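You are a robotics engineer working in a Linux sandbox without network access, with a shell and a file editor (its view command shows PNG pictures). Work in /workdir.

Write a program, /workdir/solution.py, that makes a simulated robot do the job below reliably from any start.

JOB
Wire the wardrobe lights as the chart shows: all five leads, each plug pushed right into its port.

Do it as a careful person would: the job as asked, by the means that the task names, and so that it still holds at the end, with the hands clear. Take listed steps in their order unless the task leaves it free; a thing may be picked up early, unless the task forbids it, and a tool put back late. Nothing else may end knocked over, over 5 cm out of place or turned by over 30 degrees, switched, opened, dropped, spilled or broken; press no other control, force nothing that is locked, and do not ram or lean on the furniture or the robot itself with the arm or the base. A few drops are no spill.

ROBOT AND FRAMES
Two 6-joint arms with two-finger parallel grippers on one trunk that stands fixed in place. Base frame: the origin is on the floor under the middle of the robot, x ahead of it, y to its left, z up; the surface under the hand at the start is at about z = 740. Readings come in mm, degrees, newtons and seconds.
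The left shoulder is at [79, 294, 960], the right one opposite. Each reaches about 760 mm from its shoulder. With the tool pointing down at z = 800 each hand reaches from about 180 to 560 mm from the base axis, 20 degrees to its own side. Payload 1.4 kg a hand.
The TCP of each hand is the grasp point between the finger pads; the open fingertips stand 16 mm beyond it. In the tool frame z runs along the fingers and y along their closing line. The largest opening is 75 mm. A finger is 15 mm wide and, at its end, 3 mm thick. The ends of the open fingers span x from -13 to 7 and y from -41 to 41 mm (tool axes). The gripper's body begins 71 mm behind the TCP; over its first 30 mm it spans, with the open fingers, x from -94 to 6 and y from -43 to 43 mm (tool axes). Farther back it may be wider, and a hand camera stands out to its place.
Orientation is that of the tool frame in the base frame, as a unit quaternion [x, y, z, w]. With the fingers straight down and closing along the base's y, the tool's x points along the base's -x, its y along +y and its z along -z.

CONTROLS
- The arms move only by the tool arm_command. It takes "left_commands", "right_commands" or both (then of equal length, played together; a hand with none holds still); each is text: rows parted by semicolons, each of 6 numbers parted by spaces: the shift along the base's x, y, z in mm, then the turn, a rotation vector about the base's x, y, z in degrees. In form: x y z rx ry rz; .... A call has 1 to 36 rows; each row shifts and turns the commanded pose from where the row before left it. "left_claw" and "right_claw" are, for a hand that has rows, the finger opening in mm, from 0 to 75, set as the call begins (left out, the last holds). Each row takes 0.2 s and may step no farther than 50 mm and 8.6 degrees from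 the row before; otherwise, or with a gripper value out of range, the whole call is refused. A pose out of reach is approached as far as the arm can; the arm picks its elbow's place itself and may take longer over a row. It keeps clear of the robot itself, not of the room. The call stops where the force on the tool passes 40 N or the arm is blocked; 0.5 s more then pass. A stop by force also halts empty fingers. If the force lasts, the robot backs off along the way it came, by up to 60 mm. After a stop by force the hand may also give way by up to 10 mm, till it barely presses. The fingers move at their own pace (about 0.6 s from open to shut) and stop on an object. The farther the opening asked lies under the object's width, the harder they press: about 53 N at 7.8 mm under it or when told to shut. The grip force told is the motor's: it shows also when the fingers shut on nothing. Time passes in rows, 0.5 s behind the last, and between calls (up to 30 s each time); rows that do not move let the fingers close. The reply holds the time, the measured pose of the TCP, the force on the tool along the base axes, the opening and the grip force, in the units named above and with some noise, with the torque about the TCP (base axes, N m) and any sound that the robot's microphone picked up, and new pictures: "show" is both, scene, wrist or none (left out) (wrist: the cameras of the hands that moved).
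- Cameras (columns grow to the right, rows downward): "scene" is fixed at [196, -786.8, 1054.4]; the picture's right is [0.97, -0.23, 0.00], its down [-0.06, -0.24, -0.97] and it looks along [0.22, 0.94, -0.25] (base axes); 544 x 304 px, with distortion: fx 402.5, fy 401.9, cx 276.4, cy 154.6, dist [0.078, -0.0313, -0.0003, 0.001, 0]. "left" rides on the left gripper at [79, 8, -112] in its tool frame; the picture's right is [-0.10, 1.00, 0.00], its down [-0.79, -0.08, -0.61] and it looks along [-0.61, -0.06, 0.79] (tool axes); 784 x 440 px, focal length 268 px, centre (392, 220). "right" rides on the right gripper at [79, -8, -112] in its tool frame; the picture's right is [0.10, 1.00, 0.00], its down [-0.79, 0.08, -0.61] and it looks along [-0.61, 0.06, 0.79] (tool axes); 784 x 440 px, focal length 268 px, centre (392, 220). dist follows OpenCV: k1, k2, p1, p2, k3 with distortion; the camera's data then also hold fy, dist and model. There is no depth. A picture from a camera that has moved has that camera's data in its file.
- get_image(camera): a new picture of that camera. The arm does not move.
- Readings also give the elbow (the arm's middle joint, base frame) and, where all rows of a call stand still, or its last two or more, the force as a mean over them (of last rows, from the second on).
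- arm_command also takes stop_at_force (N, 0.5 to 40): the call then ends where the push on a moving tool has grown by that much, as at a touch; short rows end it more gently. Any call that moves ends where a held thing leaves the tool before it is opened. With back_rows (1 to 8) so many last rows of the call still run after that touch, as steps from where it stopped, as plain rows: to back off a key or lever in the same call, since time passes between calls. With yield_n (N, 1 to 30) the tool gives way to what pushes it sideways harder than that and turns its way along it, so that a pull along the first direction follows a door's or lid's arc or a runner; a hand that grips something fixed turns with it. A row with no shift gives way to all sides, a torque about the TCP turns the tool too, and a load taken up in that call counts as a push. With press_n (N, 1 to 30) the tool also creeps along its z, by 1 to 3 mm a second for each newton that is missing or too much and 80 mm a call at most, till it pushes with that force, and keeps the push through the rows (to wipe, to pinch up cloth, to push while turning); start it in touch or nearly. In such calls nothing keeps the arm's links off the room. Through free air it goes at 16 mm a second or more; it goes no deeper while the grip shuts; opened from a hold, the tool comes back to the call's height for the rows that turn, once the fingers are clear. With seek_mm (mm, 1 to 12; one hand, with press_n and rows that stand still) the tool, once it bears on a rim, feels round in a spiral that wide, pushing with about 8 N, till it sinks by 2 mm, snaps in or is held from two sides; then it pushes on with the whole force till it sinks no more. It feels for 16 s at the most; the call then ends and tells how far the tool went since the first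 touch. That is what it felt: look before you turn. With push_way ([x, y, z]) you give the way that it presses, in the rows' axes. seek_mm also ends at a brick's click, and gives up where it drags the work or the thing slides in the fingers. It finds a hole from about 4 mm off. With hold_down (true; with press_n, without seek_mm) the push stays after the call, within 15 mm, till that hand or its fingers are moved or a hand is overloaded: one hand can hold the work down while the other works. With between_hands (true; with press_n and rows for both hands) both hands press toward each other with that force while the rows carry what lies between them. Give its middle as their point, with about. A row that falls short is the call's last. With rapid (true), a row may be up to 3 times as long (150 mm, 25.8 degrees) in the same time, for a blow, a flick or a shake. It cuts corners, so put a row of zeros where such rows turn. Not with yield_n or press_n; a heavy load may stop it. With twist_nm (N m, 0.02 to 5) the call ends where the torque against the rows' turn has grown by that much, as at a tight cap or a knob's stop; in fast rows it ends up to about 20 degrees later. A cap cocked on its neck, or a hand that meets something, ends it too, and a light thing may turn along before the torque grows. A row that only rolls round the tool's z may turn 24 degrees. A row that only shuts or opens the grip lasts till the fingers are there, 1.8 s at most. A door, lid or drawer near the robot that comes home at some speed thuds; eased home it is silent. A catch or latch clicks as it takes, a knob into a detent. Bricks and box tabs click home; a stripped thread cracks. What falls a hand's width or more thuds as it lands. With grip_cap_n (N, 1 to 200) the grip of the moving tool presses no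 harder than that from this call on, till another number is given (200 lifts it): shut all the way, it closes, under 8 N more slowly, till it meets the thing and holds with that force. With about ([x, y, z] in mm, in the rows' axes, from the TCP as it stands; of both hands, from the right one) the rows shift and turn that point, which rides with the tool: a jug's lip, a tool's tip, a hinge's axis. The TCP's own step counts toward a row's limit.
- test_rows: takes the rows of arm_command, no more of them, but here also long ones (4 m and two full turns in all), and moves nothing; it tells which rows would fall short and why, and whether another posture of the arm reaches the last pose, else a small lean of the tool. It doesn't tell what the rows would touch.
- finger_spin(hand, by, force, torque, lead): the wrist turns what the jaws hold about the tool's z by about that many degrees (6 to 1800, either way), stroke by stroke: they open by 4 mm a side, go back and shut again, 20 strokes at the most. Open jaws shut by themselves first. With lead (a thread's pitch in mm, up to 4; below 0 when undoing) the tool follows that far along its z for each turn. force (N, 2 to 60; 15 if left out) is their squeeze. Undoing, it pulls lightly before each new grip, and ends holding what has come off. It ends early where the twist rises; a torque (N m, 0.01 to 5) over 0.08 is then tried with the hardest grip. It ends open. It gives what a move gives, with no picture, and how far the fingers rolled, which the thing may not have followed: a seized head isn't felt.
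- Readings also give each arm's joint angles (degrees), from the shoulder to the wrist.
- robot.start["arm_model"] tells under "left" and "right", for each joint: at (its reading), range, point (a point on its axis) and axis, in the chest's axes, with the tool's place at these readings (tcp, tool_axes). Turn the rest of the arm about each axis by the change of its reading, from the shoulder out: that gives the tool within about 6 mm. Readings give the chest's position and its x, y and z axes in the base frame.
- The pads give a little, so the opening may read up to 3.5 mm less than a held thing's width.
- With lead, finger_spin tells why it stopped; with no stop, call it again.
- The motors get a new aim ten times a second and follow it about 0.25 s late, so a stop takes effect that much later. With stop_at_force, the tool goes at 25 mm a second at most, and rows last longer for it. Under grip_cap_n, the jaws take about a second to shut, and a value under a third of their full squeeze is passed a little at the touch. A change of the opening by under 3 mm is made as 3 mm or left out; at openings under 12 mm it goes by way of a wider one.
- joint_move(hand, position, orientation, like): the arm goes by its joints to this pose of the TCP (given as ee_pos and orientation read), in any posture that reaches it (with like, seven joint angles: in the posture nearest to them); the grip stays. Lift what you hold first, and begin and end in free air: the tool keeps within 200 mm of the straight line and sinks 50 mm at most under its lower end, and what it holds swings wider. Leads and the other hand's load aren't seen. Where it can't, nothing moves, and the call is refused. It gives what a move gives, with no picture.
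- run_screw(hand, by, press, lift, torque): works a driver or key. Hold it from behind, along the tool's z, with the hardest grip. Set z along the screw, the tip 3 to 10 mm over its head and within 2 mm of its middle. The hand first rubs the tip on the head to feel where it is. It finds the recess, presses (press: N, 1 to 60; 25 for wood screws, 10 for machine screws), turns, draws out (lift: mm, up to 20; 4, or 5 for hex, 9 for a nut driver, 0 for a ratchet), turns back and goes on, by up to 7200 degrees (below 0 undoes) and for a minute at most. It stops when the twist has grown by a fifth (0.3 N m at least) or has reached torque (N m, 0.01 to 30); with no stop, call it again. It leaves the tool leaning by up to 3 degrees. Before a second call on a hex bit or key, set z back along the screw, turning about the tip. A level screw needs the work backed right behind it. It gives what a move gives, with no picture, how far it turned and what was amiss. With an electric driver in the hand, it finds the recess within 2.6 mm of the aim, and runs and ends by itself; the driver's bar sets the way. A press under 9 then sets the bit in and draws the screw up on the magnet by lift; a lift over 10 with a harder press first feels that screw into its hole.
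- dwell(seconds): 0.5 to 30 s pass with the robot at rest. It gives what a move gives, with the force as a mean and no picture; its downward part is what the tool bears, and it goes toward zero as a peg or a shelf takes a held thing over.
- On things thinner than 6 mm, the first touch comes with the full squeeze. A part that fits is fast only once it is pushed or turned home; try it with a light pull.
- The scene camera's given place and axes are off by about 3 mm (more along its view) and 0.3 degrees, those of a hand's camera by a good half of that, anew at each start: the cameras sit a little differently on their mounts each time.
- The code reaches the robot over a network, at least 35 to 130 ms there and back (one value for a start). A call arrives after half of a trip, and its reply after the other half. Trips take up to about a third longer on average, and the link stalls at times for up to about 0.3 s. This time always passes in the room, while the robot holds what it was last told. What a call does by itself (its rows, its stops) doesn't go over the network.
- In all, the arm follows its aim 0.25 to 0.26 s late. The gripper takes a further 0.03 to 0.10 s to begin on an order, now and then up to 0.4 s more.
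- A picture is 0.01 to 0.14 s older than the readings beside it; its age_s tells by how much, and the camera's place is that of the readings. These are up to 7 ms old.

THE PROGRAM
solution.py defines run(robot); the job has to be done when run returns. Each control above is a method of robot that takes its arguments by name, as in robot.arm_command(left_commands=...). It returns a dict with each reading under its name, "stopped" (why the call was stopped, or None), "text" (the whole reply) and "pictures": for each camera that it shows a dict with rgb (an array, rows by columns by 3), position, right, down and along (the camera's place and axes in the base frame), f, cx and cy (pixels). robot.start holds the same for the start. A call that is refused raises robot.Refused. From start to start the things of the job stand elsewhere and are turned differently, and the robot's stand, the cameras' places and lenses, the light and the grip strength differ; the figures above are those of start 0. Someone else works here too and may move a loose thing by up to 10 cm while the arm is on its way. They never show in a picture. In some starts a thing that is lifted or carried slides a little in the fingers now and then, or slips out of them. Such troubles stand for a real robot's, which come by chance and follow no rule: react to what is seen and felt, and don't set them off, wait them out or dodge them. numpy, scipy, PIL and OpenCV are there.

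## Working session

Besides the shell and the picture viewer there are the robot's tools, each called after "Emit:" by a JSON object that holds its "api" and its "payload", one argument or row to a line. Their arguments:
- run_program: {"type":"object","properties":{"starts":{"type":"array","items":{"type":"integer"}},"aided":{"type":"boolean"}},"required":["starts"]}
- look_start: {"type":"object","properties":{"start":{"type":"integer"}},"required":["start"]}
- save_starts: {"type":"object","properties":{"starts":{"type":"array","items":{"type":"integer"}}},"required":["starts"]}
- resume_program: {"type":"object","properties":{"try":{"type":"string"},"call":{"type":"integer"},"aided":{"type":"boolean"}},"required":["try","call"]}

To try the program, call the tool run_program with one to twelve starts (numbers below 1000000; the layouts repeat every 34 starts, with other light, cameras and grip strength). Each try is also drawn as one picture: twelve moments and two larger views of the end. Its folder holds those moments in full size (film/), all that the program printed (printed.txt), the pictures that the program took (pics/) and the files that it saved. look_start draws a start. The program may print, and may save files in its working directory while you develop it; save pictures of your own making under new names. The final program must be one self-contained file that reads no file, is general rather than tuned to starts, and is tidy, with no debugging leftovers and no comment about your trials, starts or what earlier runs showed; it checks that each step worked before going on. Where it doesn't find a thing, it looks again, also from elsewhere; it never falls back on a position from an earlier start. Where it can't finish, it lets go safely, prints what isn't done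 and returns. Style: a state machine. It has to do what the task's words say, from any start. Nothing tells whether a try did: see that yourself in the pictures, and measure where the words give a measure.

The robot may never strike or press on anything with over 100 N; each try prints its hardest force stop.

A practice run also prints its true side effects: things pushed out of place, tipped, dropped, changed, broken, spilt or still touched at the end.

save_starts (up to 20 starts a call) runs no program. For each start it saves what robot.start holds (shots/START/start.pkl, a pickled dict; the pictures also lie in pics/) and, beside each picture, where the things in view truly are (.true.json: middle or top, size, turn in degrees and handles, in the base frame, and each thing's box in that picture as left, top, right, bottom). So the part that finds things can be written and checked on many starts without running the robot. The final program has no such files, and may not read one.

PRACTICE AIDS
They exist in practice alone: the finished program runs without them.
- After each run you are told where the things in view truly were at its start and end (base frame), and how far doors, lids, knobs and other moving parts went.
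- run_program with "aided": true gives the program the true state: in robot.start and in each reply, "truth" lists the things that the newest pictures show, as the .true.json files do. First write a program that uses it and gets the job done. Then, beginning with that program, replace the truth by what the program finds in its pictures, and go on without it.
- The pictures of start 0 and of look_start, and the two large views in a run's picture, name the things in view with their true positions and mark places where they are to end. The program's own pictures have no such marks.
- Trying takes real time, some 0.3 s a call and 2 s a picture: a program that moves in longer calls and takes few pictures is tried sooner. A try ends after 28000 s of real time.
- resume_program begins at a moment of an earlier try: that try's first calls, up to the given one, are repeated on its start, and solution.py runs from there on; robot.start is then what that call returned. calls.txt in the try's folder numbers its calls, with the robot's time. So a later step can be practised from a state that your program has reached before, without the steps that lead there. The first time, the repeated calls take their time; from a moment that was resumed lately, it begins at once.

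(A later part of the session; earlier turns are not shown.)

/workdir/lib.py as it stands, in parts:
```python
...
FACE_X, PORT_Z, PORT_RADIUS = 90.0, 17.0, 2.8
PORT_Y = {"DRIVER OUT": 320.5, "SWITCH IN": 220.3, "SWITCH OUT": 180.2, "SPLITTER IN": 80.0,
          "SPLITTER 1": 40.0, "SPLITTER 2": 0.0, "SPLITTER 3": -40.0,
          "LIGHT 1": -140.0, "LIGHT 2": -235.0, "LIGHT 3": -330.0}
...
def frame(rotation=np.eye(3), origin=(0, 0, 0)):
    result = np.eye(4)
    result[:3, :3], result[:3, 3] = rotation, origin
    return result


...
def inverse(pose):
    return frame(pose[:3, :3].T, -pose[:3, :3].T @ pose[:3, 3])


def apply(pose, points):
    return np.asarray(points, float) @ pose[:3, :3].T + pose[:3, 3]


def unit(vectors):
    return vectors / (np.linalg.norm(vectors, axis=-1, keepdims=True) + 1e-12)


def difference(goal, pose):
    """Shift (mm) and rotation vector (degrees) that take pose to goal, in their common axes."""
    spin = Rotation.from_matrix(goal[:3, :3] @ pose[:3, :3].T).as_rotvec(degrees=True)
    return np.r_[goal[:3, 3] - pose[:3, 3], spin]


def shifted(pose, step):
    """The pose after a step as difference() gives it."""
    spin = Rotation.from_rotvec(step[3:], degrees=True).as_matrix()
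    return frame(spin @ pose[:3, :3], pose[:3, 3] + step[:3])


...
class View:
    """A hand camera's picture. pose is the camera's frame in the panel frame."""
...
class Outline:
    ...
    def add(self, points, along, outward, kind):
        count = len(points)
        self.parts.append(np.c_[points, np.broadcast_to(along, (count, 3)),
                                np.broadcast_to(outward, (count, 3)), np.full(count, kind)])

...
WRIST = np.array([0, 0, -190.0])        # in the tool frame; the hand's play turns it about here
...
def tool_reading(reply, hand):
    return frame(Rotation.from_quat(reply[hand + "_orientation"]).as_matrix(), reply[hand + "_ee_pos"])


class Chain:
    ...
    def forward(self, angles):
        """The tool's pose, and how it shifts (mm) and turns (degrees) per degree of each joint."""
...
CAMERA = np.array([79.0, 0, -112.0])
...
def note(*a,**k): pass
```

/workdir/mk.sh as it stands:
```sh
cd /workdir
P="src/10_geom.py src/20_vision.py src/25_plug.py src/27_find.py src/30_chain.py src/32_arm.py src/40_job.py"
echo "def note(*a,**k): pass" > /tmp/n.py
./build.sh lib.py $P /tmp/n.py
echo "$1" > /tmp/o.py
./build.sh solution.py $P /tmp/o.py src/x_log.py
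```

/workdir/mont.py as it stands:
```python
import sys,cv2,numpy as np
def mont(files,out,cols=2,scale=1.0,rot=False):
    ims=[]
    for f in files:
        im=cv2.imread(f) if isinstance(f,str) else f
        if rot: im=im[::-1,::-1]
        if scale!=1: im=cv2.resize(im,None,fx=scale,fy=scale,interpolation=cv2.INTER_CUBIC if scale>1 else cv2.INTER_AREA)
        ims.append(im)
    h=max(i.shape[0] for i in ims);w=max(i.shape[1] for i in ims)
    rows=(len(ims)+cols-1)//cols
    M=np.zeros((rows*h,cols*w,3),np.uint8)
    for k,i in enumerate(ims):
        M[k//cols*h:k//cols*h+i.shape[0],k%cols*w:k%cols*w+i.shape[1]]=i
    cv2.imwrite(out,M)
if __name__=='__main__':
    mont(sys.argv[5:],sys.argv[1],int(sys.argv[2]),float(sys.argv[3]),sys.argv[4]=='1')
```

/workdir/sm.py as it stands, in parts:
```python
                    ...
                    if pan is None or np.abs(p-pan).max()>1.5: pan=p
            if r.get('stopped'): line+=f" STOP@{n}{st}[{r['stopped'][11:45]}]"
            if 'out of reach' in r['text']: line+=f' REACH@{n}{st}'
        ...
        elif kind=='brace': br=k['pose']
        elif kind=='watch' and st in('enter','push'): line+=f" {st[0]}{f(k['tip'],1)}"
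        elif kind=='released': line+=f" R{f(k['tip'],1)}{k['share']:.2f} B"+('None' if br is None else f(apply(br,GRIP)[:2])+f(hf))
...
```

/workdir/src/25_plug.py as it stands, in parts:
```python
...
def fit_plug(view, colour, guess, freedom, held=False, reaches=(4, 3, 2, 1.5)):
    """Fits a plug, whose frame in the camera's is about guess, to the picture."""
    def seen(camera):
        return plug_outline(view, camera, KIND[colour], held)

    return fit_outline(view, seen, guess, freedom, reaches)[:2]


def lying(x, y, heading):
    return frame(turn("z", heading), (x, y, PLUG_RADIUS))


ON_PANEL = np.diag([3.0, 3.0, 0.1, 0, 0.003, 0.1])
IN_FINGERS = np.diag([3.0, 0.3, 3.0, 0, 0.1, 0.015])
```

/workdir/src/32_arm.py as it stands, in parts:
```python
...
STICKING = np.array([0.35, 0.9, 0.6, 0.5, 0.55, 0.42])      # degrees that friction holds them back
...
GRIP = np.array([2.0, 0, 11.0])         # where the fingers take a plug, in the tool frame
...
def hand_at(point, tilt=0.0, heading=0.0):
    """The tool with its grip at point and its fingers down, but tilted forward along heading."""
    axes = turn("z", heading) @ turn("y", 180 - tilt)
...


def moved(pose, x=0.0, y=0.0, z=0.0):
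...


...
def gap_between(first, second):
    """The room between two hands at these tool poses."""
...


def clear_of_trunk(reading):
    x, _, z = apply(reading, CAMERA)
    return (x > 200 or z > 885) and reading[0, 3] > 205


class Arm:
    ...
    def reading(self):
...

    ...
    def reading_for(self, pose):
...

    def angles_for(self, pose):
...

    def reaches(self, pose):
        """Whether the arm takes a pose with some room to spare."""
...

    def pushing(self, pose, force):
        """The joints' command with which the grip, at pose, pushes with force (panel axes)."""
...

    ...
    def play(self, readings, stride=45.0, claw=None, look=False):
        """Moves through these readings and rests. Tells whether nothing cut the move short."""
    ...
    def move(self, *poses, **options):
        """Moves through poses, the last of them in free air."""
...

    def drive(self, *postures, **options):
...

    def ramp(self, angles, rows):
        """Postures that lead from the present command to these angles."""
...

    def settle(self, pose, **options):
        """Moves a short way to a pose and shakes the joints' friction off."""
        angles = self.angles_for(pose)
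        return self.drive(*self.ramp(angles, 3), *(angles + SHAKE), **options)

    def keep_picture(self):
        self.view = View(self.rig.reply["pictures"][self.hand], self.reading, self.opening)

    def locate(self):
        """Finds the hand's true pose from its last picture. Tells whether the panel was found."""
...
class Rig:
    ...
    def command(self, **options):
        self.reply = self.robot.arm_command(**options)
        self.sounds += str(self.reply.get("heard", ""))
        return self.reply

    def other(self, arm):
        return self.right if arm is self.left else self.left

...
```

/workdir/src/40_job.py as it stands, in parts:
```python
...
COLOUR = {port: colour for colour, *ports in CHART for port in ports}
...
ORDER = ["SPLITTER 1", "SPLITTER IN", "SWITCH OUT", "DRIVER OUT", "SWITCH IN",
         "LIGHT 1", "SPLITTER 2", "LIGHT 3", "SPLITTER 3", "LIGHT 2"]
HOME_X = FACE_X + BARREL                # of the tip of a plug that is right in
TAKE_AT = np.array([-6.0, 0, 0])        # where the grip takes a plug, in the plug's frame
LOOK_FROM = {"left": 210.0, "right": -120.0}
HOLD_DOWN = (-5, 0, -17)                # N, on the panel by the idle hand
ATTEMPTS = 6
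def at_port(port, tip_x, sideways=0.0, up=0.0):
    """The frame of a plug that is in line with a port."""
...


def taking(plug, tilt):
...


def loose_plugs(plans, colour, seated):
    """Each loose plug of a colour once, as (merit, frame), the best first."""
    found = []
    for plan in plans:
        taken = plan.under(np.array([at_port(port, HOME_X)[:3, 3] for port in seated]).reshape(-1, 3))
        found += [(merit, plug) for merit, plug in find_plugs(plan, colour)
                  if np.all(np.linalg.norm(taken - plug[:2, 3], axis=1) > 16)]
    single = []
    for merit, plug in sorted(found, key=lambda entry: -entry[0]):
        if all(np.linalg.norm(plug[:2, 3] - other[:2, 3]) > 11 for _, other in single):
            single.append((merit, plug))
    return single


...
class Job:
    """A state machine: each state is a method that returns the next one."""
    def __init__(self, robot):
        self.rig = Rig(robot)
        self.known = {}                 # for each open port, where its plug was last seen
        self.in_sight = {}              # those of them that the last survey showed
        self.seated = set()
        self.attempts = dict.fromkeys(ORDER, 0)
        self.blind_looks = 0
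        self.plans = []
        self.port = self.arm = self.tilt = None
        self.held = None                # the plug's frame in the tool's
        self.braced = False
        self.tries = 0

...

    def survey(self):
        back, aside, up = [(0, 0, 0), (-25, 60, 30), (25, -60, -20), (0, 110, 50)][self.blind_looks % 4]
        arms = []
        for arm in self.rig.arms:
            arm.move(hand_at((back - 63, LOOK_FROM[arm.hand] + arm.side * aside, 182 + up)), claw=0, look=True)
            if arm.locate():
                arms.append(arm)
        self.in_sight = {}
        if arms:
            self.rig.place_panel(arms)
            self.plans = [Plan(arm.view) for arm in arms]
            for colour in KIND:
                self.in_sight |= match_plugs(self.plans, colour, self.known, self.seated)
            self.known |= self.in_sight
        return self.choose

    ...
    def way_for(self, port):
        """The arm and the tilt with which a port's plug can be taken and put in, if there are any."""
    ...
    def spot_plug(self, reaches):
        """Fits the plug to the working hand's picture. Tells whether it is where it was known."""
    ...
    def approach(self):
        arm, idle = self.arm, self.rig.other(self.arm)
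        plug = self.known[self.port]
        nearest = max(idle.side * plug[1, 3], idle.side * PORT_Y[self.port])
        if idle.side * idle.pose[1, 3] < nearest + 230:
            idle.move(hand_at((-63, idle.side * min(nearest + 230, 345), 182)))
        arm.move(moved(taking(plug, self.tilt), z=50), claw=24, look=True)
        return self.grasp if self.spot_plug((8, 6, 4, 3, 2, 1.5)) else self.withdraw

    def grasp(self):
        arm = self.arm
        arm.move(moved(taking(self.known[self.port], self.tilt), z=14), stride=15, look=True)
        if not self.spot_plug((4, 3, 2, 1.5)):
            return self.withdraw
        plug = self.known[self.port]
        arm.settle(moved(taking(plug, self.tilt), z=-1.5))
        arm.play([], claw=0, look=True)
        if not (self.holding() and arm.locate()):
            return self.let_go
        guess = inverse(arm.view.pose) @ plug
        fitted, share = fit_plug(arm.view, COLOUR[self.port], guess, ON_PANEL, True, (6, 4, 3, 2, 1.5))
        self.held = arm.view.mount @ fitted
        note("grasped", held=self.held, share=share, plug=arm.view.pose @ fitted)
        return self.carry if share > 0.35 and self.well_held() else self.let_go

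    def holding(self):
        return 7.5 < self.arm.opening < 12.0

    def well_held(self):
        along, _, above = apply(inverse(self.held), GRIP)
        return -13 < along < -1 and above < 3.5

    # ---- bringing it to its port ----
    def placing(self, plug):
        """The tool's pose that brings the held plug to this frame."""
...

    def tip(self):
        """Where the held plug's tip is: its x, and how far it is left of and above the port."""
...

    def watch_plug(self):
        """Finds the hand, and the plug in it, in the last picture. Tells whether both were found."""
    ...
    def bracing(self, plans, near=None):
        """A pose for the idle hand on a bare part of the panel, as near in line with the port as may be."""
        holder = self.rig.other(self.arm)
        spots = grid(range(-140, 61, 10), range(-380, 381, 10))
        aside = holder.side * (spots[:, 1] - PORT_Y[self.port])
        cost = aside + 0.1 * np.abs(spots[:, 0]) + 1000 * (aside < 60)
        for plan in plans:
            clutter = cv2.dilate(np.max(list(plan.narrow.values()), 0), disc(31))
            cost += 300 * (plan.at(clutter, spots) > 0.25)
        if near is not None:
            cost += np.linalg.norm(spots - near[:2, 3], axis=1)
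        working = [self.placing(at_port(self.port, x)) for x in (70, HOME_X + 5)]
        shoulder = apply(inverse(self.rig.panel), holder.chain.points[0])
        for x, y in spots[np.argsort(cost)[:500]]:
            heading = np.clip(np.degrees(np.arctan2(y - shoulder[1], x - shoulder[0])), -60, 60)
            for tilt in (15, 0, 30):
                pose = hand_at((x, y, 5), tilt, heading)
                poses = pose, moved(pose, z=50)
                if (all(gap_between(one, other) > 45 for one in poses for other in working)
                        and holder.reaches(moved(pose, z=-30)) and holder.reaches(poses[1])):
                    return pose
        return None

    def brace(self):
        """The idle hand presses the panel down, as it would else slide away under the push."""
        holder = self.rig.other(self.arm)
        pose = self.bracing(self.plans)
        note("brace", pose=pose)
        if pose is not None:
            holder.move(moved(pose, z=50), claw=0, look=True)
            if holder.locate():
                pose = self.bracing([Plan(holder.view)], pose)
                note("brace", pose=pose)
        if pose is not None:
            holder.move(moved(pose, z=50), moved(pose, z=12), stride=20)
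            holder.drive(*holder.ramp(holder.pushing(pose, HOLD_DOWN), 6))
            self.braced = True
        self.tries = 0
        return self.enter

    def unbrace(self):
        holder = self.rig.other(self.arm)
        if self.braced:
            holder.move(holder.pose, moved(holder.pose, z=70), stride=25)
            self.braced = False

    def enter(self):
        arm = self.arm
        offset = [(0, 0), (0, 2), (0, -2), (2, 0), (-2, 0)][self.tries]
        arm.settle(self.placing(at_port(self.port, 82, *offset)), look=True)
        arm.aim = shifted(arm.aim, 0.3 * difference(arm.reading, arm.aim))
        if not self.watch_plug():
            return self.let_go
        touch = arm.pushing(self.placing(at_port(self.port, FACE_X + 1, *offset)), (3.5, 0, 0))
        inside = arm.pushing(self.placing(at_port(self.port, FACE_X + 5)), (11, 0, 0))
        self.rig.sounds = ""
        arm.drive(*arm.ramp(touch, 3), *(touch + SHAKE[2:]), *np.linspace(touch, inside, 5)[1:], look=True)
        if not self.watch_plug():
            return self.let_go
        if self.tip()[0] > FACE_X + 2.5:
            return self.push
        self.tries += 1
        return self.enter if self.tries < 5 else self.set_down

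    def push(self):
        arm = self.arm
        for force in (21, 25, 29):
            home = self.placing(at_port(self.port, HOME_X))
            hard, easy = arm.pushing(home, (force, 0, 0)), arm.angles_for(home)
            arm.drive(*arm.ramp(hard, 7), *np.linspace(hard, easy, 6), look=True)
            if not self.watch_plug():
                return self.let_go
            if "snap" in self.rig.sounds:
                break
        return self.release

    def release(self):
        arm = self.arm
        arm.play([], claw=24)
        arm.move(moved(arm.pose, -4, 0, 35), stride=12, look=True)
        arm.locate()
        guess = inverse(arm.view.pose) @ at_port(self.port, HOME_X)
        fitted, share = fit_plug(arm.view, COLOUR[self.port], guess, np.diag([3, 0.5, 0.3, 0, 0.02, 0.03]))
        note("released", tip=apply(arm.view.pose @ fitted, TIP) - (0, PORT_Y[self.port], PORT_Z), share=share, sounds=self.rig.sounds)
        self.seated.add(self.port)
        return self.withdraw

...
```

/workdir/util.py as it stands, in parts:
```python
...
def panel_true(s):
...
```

View /workdir/v/a.png

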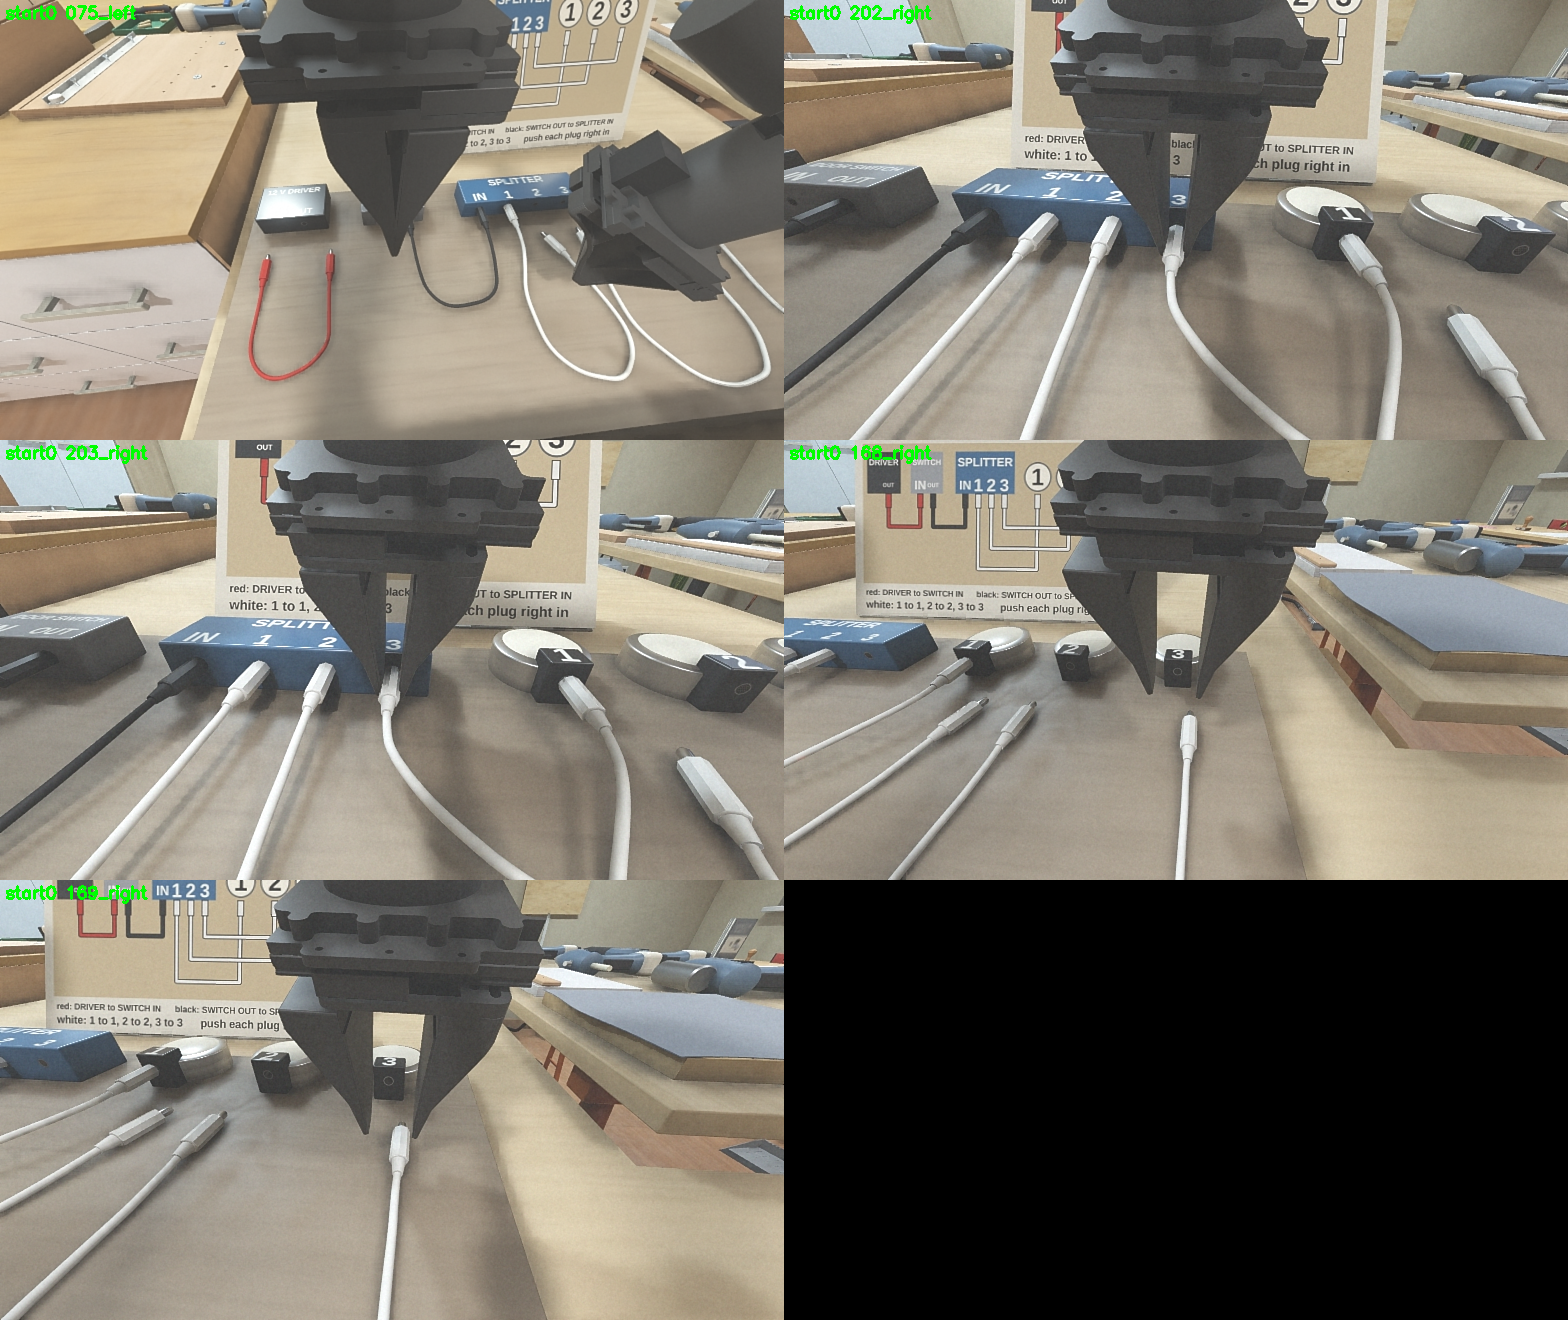

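```bash
cd /workdir && cat > lg.py <<'E'
import glob,json,pickle,cv2,numpy as np,functools
@functools.lru_cache(None)
def load(run):
    L=pickle.load(open(f'/workdir/runs/{run}/log.pkl','rb'))
    files={}
    for f in sorted(glob.glob(f'/workdir/runs/{run}/pics/*_[lr]*.json')):
        if 'true' in f: continue
        j=json.load(open(f));files[(f.split('_')[-1][:-5],*np.round(j['position'],1),j.get('age_s'))]=f[:-5]+'.png'
    calls={n:k for kind,n,k in L if kind=='call'}
    for n,k in calls.items():
        for h,p in k['reply']['pictures'].items():
            p['file']=files.get((h,*np.round(p['position'],1),p.get('age_s')))
    return L,calls
def picture(run,n):
    r=load(run)[1][n]['reply']
    for h,p in r['pictures'].items():
        if h!='scene' and p['file']: return h,r,dict(p,rgb=cv2.imread(p['file'])[...,::-1].copy())
    return None
def view(run,n):
    import lib
    h,r,p=picture(run,n);v=lib.View(p,lib.tool_reading(r,h),r[h+'_grip_width'])
    for kind,m,k in load(run)[0]:
        if kind=='locate' and m==n: v.pose=k['camera']
    return v
E
cat > pv.py <<'E'
# pv.py RUN n,n,... [cols] [scale] [crop x0 y0 x1 y1]: pictures of calls, upright
import sys,glob,cv2
from mont import mont
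import lg
ims=[]
for n in sys.argv[2].split(','):
    run=sys.argv[1]
    if ':' in n: run,n=n.split(':')
    q=lg.picture(run,int(n))
    if q is None: print('no picture',n);continue
    im=q[2]['rgb'][::-1,::-1,::-1].copy()
    if len(sys.argv)>5:
        x0,y0,x1,y1=map(int,sys.argv[5:9]);im=im[y0:y1,x0:x1]
    s=float(sys.argv[4]) if len(sys.argv)>4 else 1
    im=cv2.resize(im,None,fx=s,fy=s,interpolation=cv2.INTER_CUBIC if s>1 else cv2.INTER_AREA)
    cv2.putText(im,f'{run[4:]} {n} {q[0]}',(5,18),0,.55,(0,255,0),2);ims.append(im)
mont(ims,'v/a.png',int(sys.argv[3]) if len(sys.argv)>3 else 2)
E
ls runs/012_start0/pics/*.png | wc -l; python3 -c "
import lg
L,c=lg.load('012_start0');print(sum(bool(k['reply']['pictures']) for k in c.values()))"; python3 pv.py 012_start0 57,202,203,012_start1:50,012_start1:51,012_start1:63
```

```text
139
137
no picture 50
```

View /workdir/v/a.png

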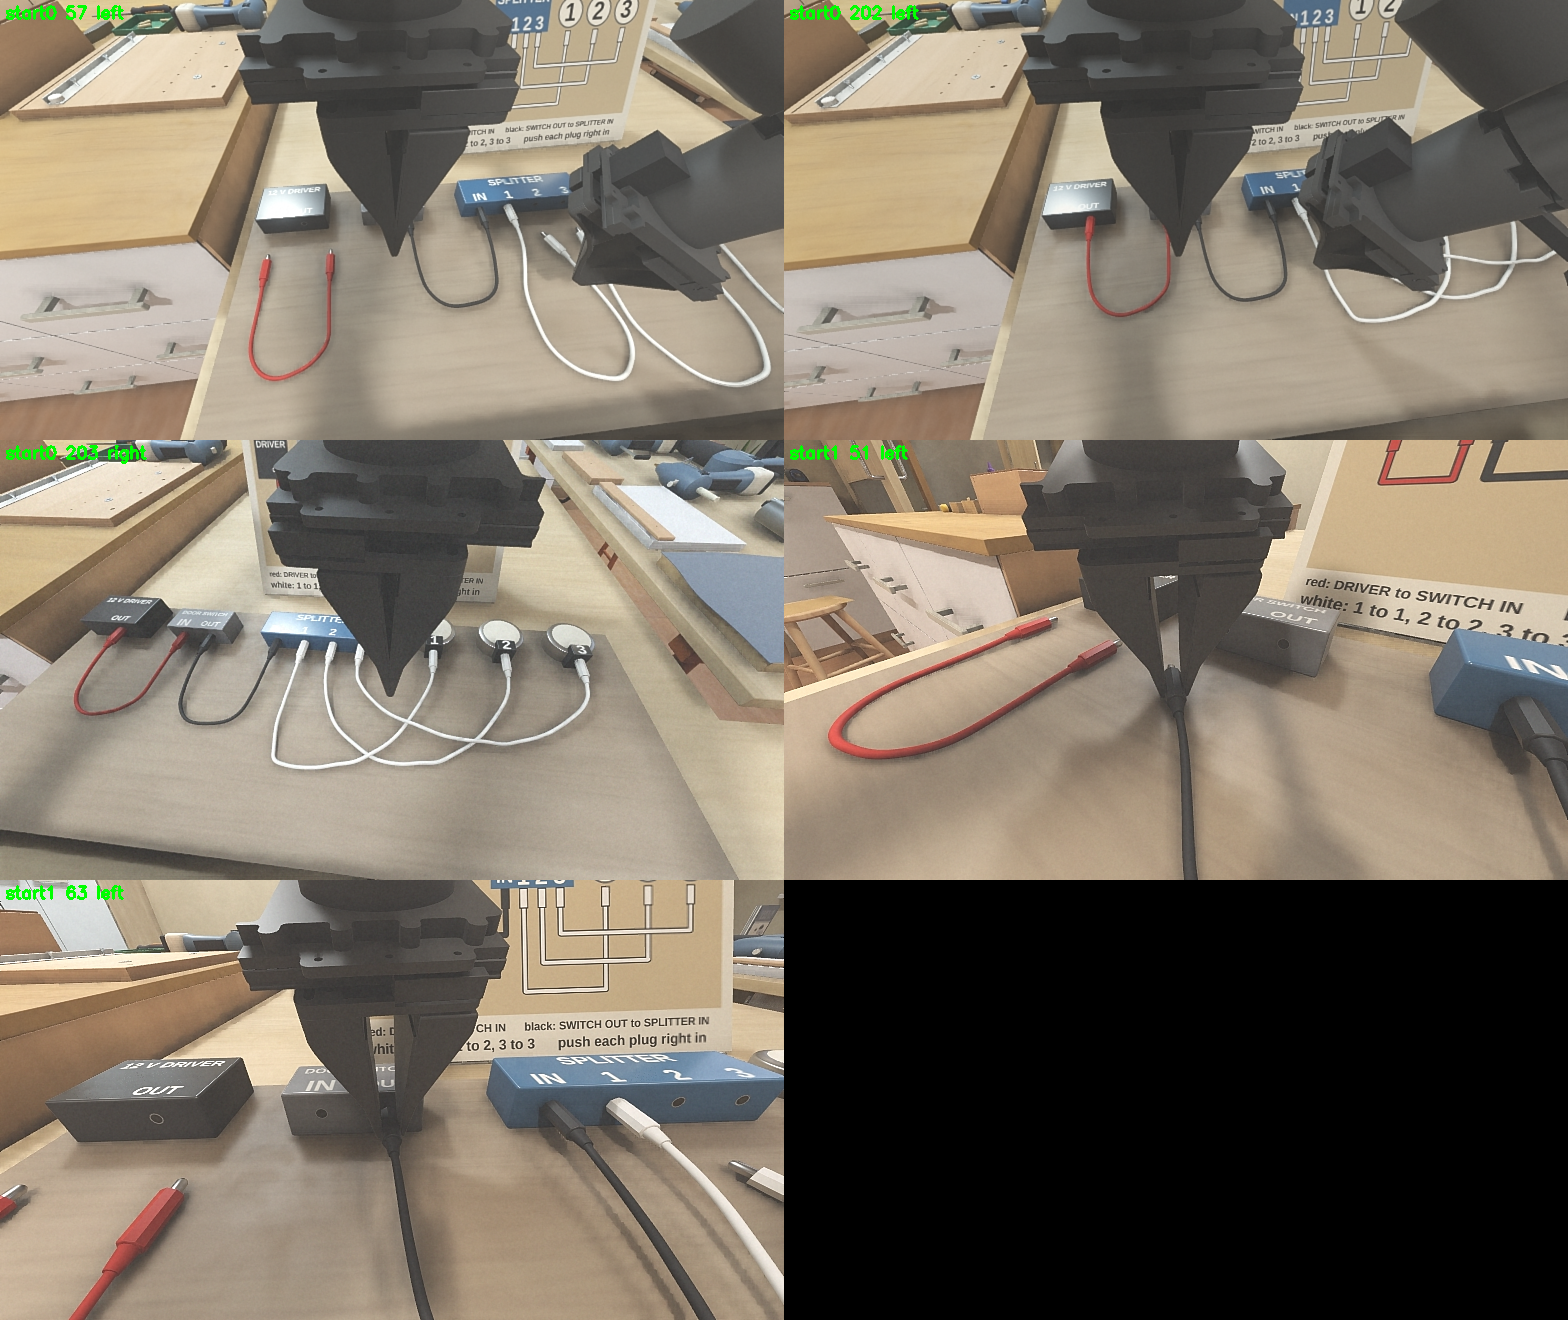

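```bash
cd /workdir && cat > t14.py <<'E'
from lib import *
import lg,re
np.set_printoptions(suppress=True,linewidth=220,precision=0)
for run in('012_start0','012_start1','012_start14'):
    L,calls=lg.load(run);aim={}
    for kind,n,k in L:
        if kind=='play': aim[k['hand']]=k['aim']
        if kind=='call' and n:
            r=k['reply'];m=re.search(r"row (\d+): the arm would meet the robot's body; short by ([\d.]+)",r['text'])
            h='left' if 'left_commands' in k['args'] else 'right'
            rows=np.array([x.split() for x in k['args'][h+'_commands'].split(';')],float)
            a=aim.get(h)
            if m and a is not None and len(rows)==8:
                i=int(m[1])
                for x in rows[:i-1]: a=shifted(a,x)
                a=shifted(a,rows[i-1]*(1-float(m[2])/np.linalg.norm(rows[i-1,:3])))
                print(run,n,h,'tcp',a[:3,3],'cam',apply(a,CAMERA),'wrist',apply(a,WRIST),'row',rows[0])
            elif len(rows)==8 and r[h+'_force'][2]>12:
                for x in rows: a=shifted(a,x)
                print('   ok',n,h,'tcp',a[:3,3],'cam',apply(a,CAMERA),'wrist',apply(a,WRIST))
E
python3 t14.py; python3 pv.py 012_start1 51,52,56,58,012_start0:44,012_start0:49,012_start14:45,012_start14:51 4 4 345 170 440 320
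```

```text
012_start0 11 right tcp [268. -99. 754.] cam [ 183. -178.  828.] wrist [ 219. -153.  930.] row [-13.  -8. -12.  -2.   3.   0.]
012_start0 29 right tcp [254. -66. 749.] cam [ 180. -153.  825.] wrist [ 215. -122.  926.] row [-12.  -9. -12.  -2.   3.   0.]
   ok 48 right tcp [239.   3. 714.] cam [188. -86. 805.] wrist [226. -40. 899.]
012_start0 66 right tcp [234. 160. 717.] cam [177.  62. 795.] wrist [204. 101. 895.] row [-10. -11. -19.  -3.   2.   1.]
012_start0 101 left tcp [251.  89. 728.] cam [182. 162. 821.] wrist [227. 120. 914.] row [-12.   9. -12.   2.   3.  -0.]
   ok 125 right tcp [ 264. -179.  745.] cam [ 191. -220.  854.] wrist [ 260. -188.  935.]
   ok 141 left tcp [248. -80. 698.] cam [206.   5. 796.] wrist [243. -50. 885.]
   ok 179 left tcp [265.   9. 712.] cam [209.  87. 810.] wrist [253.  38. 899.]
   ok 195 right tcp [255.  48. 693.] cam [200. -39. 784.] wrist [234.   8. 878.]
012_start1 33 right tcp [ 249. -102.  741.] cam [ 181. -186.  825.] wrist [ 222. -152.  922.] row [-12.  -9. -12.  -2.   3.   0.]
   ok 55 right tcp [235. -38. 719.] cam [ 187. -126.  811.] wrist [227. -80. 904.]
   ok 77 right tcp [261. 107. 688.] cam [223.  15. 783.] wrist [258.  68. 874.]
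   ok 116 left tcp [287.  57. 710.] cam [222. 125. 810.] wrist [273.  82. 898.]
   ok 136 left tcp [308. 181. 716.] cam [222. 219. 816.] wrist [284. 194. 904.]
   ok 153 left tcp [ 276. -118.  681.] cam [234. -34. 782.] wrist [273. -90. 869.]
   ok 173 left tcp [289. 143. 717.] cam [208. 193. 816.] wrist [266. 161. 905.]
   ok 191 left tcp [291. -24. 697.] cam [237.  52. 797.] wrist [282.   2. 885.]
   ok 216 left tcp [291. -25. 697.] cam [236.  50. 797.] wrist [282.   0. 885.]
   ok 11 left tcp [241.  58. 719.] cam [182. 138. 813.] wrist [225.  94. 905.]
012_start14 28 left tcp [251.  83. 730.] cam [181. 162. 818.] wrist [223. 124. 914.] row [-12.   9. -12.   2.   3.  -0.]
012_start14 49 right tcp [ 273. -145.  752.] cam [ 182. -211.  831.] wrist [ 224. -188.  931.] row [-13.  -7. -11.  -2.   3.   0.]
012_start14 90 right tcp [ 261. -126.  731.] cam [ 185. -194.  823.] wrist [ 235. -160.  916.] row [-13.  -8. -12.  -2.   3.   0.]
   ok 111 left tcp [297. -83. 672.] cam [250.  -3. 773.] wrist [293. -56. 860.]
   ok 130 left tcp [307.  42. 704.] cam [241. 112. 801.] wrist [290.  69. 891.]
   ok 184 left tcp [305.   6. 688.] cam [246.  78. 789.] wrist [295.  30. 876.]
   ok 264 right tcp [319. -18. 702.] cam [256. -91. 800.] wrist [306. -49. 889.]
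```

View /workdir/v/a.png

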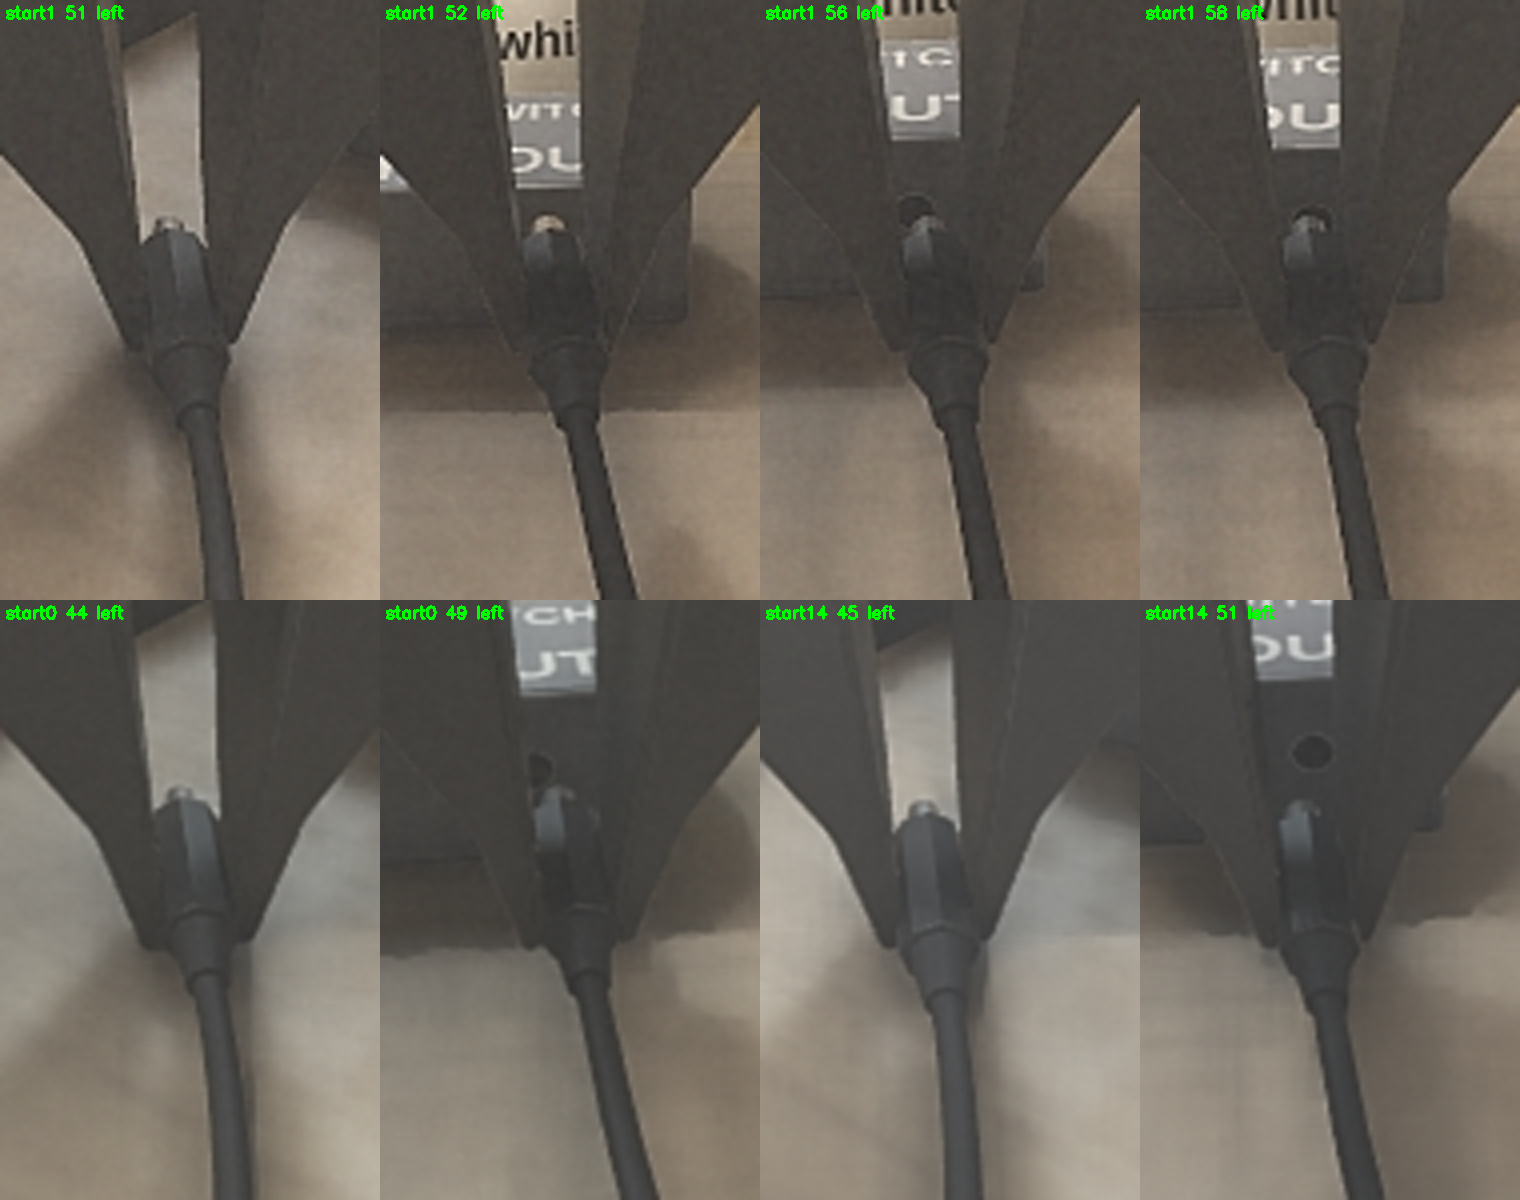

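```bash
cd /workdir && python3 rep.py 012_start14 146 148 | cut -c1-160 | grep " t3\| t4" ; python3 - <<'E'
s=open('src/32_arm.py').read()
a=s.index("SHAKE = ");b=s.index("GRIP = ")
s=s[:a]+'''# A dying shake of all joints, which leaves them where they are told to be.
SHAKE = np.outer(1.8 * 0.933 ** np.arange(20) * np.cos(np.arange(20) * np.pi / 2), STICKING)
'''+s[b:]
s=s.replace('''    return (x > 200 or z > 885) and reading[0, 3] > 205''','''    return (x > 198 or z > 885) and reading[0, 3] > 205''')
a=s.index("    def settle(self");b=s.index("    def keep_picture")
s=s[:a]+'''    def settle(self, pose, free=True, **options):
        """Moves a short way to a pose and shakes the friction off. In free air it learns the sag."""
        angles = self.angles_for(pose)
        way = np.linalg.norm(self.reading_for(pose)[:3, 3] - self.aim[:3, 3])
        done = self.drive(*self.ramp(angles, 1 + int(way / 8)), *(angles + SHAKE), **options)
        lag = difference(self.reading, self.aim)
        if free:
            self.aim = shifted(self.aim, lag * (1 - 4 / (4 + lag[:3] @ lag[:3])))
        return done and np.linalg.norm(lag[:3]) < 3

'''+s[b:]
s=s.replace('''        self.sounds += str(self.reply.get("heard", ""))
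''','''        self.sounds += str(self.reply.get("heard", ""))
        if self.reply["stopped"]:
            for arm in self.arms:
                arm.aim = arm.reading
''')
open('src/32_arm.py','w').write(s)

s=open('src/40_job.py').read()
s=s.replace("HOLD_DOWN = (-5, 0, -17)                # N, on the panel by the idle hand","HOLD_DOWN = np.array([-7.0, 0, -16])    # N, on the panel by the idle hand")
s=s.replace('''def loose_plugs(''','''def looking(arm, y, back=0.0, height=305.0):
    """A pose from which the arm's camera sees the panel from its front edge to the ports."""
    for tilt in (6, 12, 0, 18, 25):
        pose = hand_at((0, 0, 0), tilt)
        eye = np.array([back - 150 - height * np.tan(np.radians(tilt - 2)), y, height])
        pose = moved(pose, *(eye - apply(pose, CAMERA)))
        if arm.reaches(pose):
            return pose
    return hand_at(apply(inverse(arm.rig.panel), (300, 180 * arm.side, 940)), 10)


def loose_plugs(''')
a=s.index("    def survey(self");b=s.index("        self.in_sight = {}\n        if arms:")
s=s[:a]+'''    def survey(self):
        aside, back, height = LOOK_AGAIN[self.blind_looks % len(LOOK_AGAIN)]
        second = self.arm or self.rig.left
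        first = self.rig.other(second)
        for arm in first, second:
            pose = looking(arm, LOOK_FROM[arm.hand] + arm.side * aside, back, height)
            arm.move(pose, claw=0, look=arm is second)
        first.play([], look=True)
        arms = [arm for arm in self.rig.arms if arm.locate()]
'''+s[b:]
s=s.replace('''LOOK_FROM = {"left": 210.0, "right": -120.0}
''','''LOOK_FROM = {"left": 205.0, "right": -110.0}
LOOK_AGAIN = [(0, 0, 305), (60, -30, 340), (-50, 40, 290), (120, -60, 350)]    # aside, ahead, height
''')
s=s.replace("idle.move(hand_at((-63, idle.side * min(nearest + 230, 345), 182)))","idle.move(looking(idle, idle.side * min(nearest + 230, 345)))")
a=s.index("    def grasp(self");b=s.index("    def holding")
s=s[:a]+'''    def grasp(self):
        arm = self.arm
        for _ in range(3):
            steady = arm.settle(moved(taking(self.known[self.port], self.tilt), z=13), look=True)
            if not self.spot_plug((4, 3, 2, 1.5)):
                return self.withdraw
            if steady:
                break
        plug = self.known[self.port]
        arm.settle(moved(taking(plug, self.tilt), z=-1.5), free=False)
        arm.play([], claw=0, look=True)
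        if not (self.holding() and arm.locate()):
            return self.let_go
        # The fingers have turned the plug into their line, and pushed it into their middle.
        across = unit(arm.pose[:3, 1] * (1, 1, 0))
        middle = plug[:3, 3] + across * (across @ (apply(arm.pose, GRIP) - plug[:3, 3]))
        axes = np.c_[np.cross(across, (0, 0, 1)), across, (0, 0, 1)]
        guesses = [inverse(arm.view.pose) @ frame(axes, middle + aside * across) for aside in (-2, 0, 2)]
        fitted, share = max((fit_plug(arm.view, COLOUR[self.port], guess, JUST_TAKEN, True) for guess in guesses),
                            key=lambda fit: fit[1])
        self.held = arm.view.mount @ fitted
        note("grasped", held=self.held, share=share, plug=arm.view.pose @ fitted)
        return self.carry if share > 0.35 and self.well_held() else self.let_go

'''+s[b:]
s=s.replace('''                poses = pose, moved(pose, z=50)
                if (all(gap_between(one, other) > 45 for one in poses for other in working)
                        and holder.reaches(moved(pose, z=-30)) and holder.reaches(poses[1])):
                    return pose
''','''                poses = pose, moved(pose, z=50)
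                if (all(gap_between(one, other) > 45 for one in poses for other in working)
                        and all(map(holder.reaches, poses))
                        and clear_of_trunk(holder.chain.forward(holder.pushing(pose, 1.3 * HOLD_DOWN))[0])):
                    return pose
''')
a=s.index("            holder.move(moved(pose, z=50), moved(pose, z=12)");b=s.index("    def release")
s=s[:a]+'''            holder.move(moved(pose, z=50), moved(pose, z=12), stride=20)
            holder.play([holder.reading_for(moved(pose, z=-13))], stride=3.5)
            self.braced = True
            self.hold_down(1.0)
        self.tries = 0
        return self.enter

    def hold_down(self, firmness):
        holder = self.rig.other(self.arm)
        if self.braced:
            holder.drive(*holder.ramp(holder.pushing(holder.pose, firmness * HOLD_DOWN), 5))

    def unbrace(self):
        holder = self.rig.other(self.arm)
        if self.braced:
            holder.move(holder.pose, moved(holder.pose, x=10, z=70), stride=30)
            self.braced = False

    def enter(self):
        arm = self.arm
        offset = [(0, 0), (0, 2), (0, -2), (2, 0), (-2, 0)][self.tries]
        for _ in range(3):
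            steady = arm.settle(self.placing(at_port(self.port, 84, *offset)), look=True)
            if not self.watch_plug():
                return self.let_go
            if steady:
                break
        unloaded = arm.error
        at_face = self.placing(at_port(self.port, FACE_X + 2, *offset))
        touch, light = arm.angles_for(at_face), arm.pushing(at_face, (4, 0, 0))
        inside = arm.pushing(self.placing(at_port(self.port, FACE_X + 5)), (11, 0, 0))
        self.rig.sounds = ""
        arm.drive(*arm.ramp(touch, 2), *(touch + SHAKE[:16]), *np.linspace(touch, light, 3)[1:],
                  *(light + SHAKE[4:12]), *np.linspace(light, inside, 5)[1:], look=True)
        if not self.watch_plug():
            return self.let_go
        if self.tip()[0] > FACE_X + 2.5:
            return self.push
        arm.error = unloaded
        self.tries += 1
        return self.enter if self.tries < 5 else self.set_down

    def push(self):
        arm = self.arm
        for firmness, force in ((None, 20), (1.2, 22), (1.3, 25)):
            if firmness:
                self.hold_down(firmness)
            home = self.placing(at_port(self.port, HOME_X))
            hard, easy = arm.pushing(home, (force, 0, 0)), arm.pushing(home, (3, 0, 0))
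            arm.drive(*arm.ramp(hard, 7), hard, *np.linspace(hard, easy, 6)[1:], look=True)
            if not self.watch_plug():
                return self.let_go
            if "snap" in self.rig.sounds:
                break
        return self.release

'''+s[b:]
s=s.replace('''        arm.play([], claw=24)
        arm.move(moved(arm.pose, -4, 0, 35), stride=12, look=True)''','''        arm.drive(arm.angles)
        arm.play([], claw=24)
        arm.move(moved(arm.pose, -4, 0, 35), stride=12, look=True)''')
s=s.replace("        self.seated.add(self.port)\n","        if 'snap' in self.rig.sounds:\n            self.seated.add(self.port)\n")
open('src/40_job.py','w').write(s)
s=open('src/25_plug.py').read()
s=s.replace("IN_FINGERS =","JUST_TAKEN = np.diag([2.0, 2.0, 0.1, 0, 0.003, 0.015])\nIN_FINGERS =")
open('src/25_plug.py','w').write(s)
s=open('sm.py').read()
s=s.replace("            if r.get('stopped'):","""            P=np.array([t['centre'] for t in r.get('truth',[]) if 'plug' in t['name']]).reshape(-1,3)
            if len(P)==10:
                if prev is not None:
                    mv=np.linalg.norm(P-prev,axis=1)>15
                    if mv.any() and st not in('carry','enter','push','set_down','brace'): line+=f' MOVED@{n}{st}'+''.join(f(d) for d in (P-prev)[mv][:3])+f'x{mv.sum()}'
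                prev=P
            elif st=='carry': prev=None
            if r.get('stopped'):""").replace("real=[]","real=[];prev=None")
s=s.replace("""        elif kind=='watch' and st in('enter','push'): line+=f" {st[0]}{f(k['tip'],1)}\"""","""        elif kind=='watch':
            d=k['tip2']-k['tip']
            if st in('enter','push'): line+=f" {st[0]}{f(k['tip'],1)}"
            if np.abs(d).max()>1.6 or k['share']<.3: line+=f" SLIP@{n}{f(d,1)}{k['share']:.2f}\"""")
open('sm.py','w').write(s)
E
sh mk.sh "LIMIT=10;MAXCALLS=280" && python3 -c "import solution" && cat > t15.py <<'E'
from dev import *
np.set_printoptions(suppress=True,linewidth=200,precision=0)
class R: pass
for s in (14,15,11,5,29,23,19,32,0):
    r=R();r.start=pickle.load(open(f'shots/{s}/start.pkl','rb'));j=Job(r);rig=j.rig;rig.panel=panel_true(s);line=f'{s:2d} {rig.panel[:2,3].round()} '
    for a in rig.arms:
        for y in (LOOK_FROM[a.hand],345*a.side):
            p=looking(a,y);line+=f'{np.degrees(np.arccos(-p[2,2])):.0f}/{apply(p,GRIP)[1]:.0f} '
    t=time.time()
    for port,y in zip(ORDER,(122,165,245,365,285,-2,-48,-342,-218,-172)):
        j.known[port]=lying(31,y,0);j.port=port;j.arm,j.tilt=j.way_for(port);j.held=inverse(taking(j.known[port],j.tilt))@j.known[port]
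        p=j.bracing([])
        line+=f'|{j.arm.hand[0]}{j.tilt} '+('NONE' if p is None else f'{apply(p,GRIP)[0]:.0f},{apply(p,GRIP)[1]-PORT_Y[port]:.0f},{np.degrees(np.arccos(-p[2,2])):.0f}')
    print(line,round(time.time()-t))
E
python3 t15.py
```

```text
 146 l t369.6 rows5 F [ 1.6 -2.8  0.1] Fo [-2.8  0.8  0.4] w 0.0 
 147 l t372.3 rows8 F [ 2.9  1.3 20.2] Fo [-3.1  1.1  0.3] w 0.0 ['stopped in row 8 (left hand): the arm was blocked (hand on something outside); the commanded 
 148 l t373.3 rows2 F [-0.8  1.8  1.7] Fo [-0.5 -0.1  0.1] w 0.0 
14 [ 461. -171.] 6/205 6/345 6/-110 6/-345 |r20 -40,150,30|r20 -40,150,30|l20 -40,-150,30|l20 -40,-150,30|l20 -40,-150,30|r20 -100,140,30|r20 -40,150,30|r20 -110,270,30|r20 -100,140,30|r20 -110,175,30 4
15 [ 446. -165.] 6/205 6/345 6/-110 6/-345 |r20 -40,150,30|r20 -40,150,30|l20 -20,-160,30|l20 -40,-150,30|l20 -40,-150,30|r20 -100,140,30|r20 -40,150,30|r20 -90,270,30|r20 -40,150,30|r20 -90,175,30 4
11 [ 463. -126.] 6/205 6/345 6/-110 6/-345 |r20 -40,150,30|r20 -40,150,30|l20 -40,-150,30|l20 -100,-140,30|l20 -40,-150,30|r20 -100,140,30|r20 -40,150,30|r20 -120,220,30|r20 -40,150,30|r20 -120,135,30 2
 5 [ 347. -136.] 6/205 6/345 6/-110 6/-345 |r20 60,180,30|r20 20,190,15|l20 20,-190,15|l20 30,-180,30|l20 60,-180,30|r20 0,170,30|r20 50,180,30|r20 -10,230,30|r20 30,180,30|r20 0,165,30 3
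29 [455.  10.] 6/205 6/345 6/-110 6/-345 |l20 -40,-150,30|l20 -40,-150,30|l20 -100,-140,30|l20 -100,-140,30|l20 -100,-140,30|r20 -40,150,30|r25 -30,160,30|r20 -100,140,30|r20 -40,150,30|r20 -40,145,30 1
23 [440.  74.] 6/205 6/345 6/-110 6/-345 |l20 -40,-150,30|l20 -40,-150,30|l20 -100,-140,30|l20 -100,-160,30|l20 -100,-140,30|r20 -40,150,30|l20 -40,-150,30|r20 -40,150,30|r25 -10,170,30|r20 -40,145,30 1
19 [354.  63.] 6/205 6/345 6/-110 6/-345 |l20 50,-180,30|l20 30,-180,30|l20 0,-170,30|l20 -10,-160,30|l20 -10,-160,30|r20 50,180,30|l20 60,-180,30|r20 0,170,30|r20 -80,180,0|r20 20,175,30 2
32 [336. -23.] 6/205 6/345 6/-110 6/-345 |l20 30,-190,15|l20 20,-190,15|l20 50,-180,30|l20 10,-170,30|l20 30,-180,30|r20 40,180,30|r20 30,190,15|r20 0,170,30|r20 20,190,15|r20 20,175,30 2
 0 [347.  25.] 6/205 6/345 6/-110 6/-345 |l20 60,-180,30|l20 50,-180,30|l20 20,-170,30|l20 -10,-160,30|l20 10,-170,30|r20 50,180,30|l20 20,-190,15|r20 -10,160,30|r20 20,190,15|r20 20,175,30 2
```

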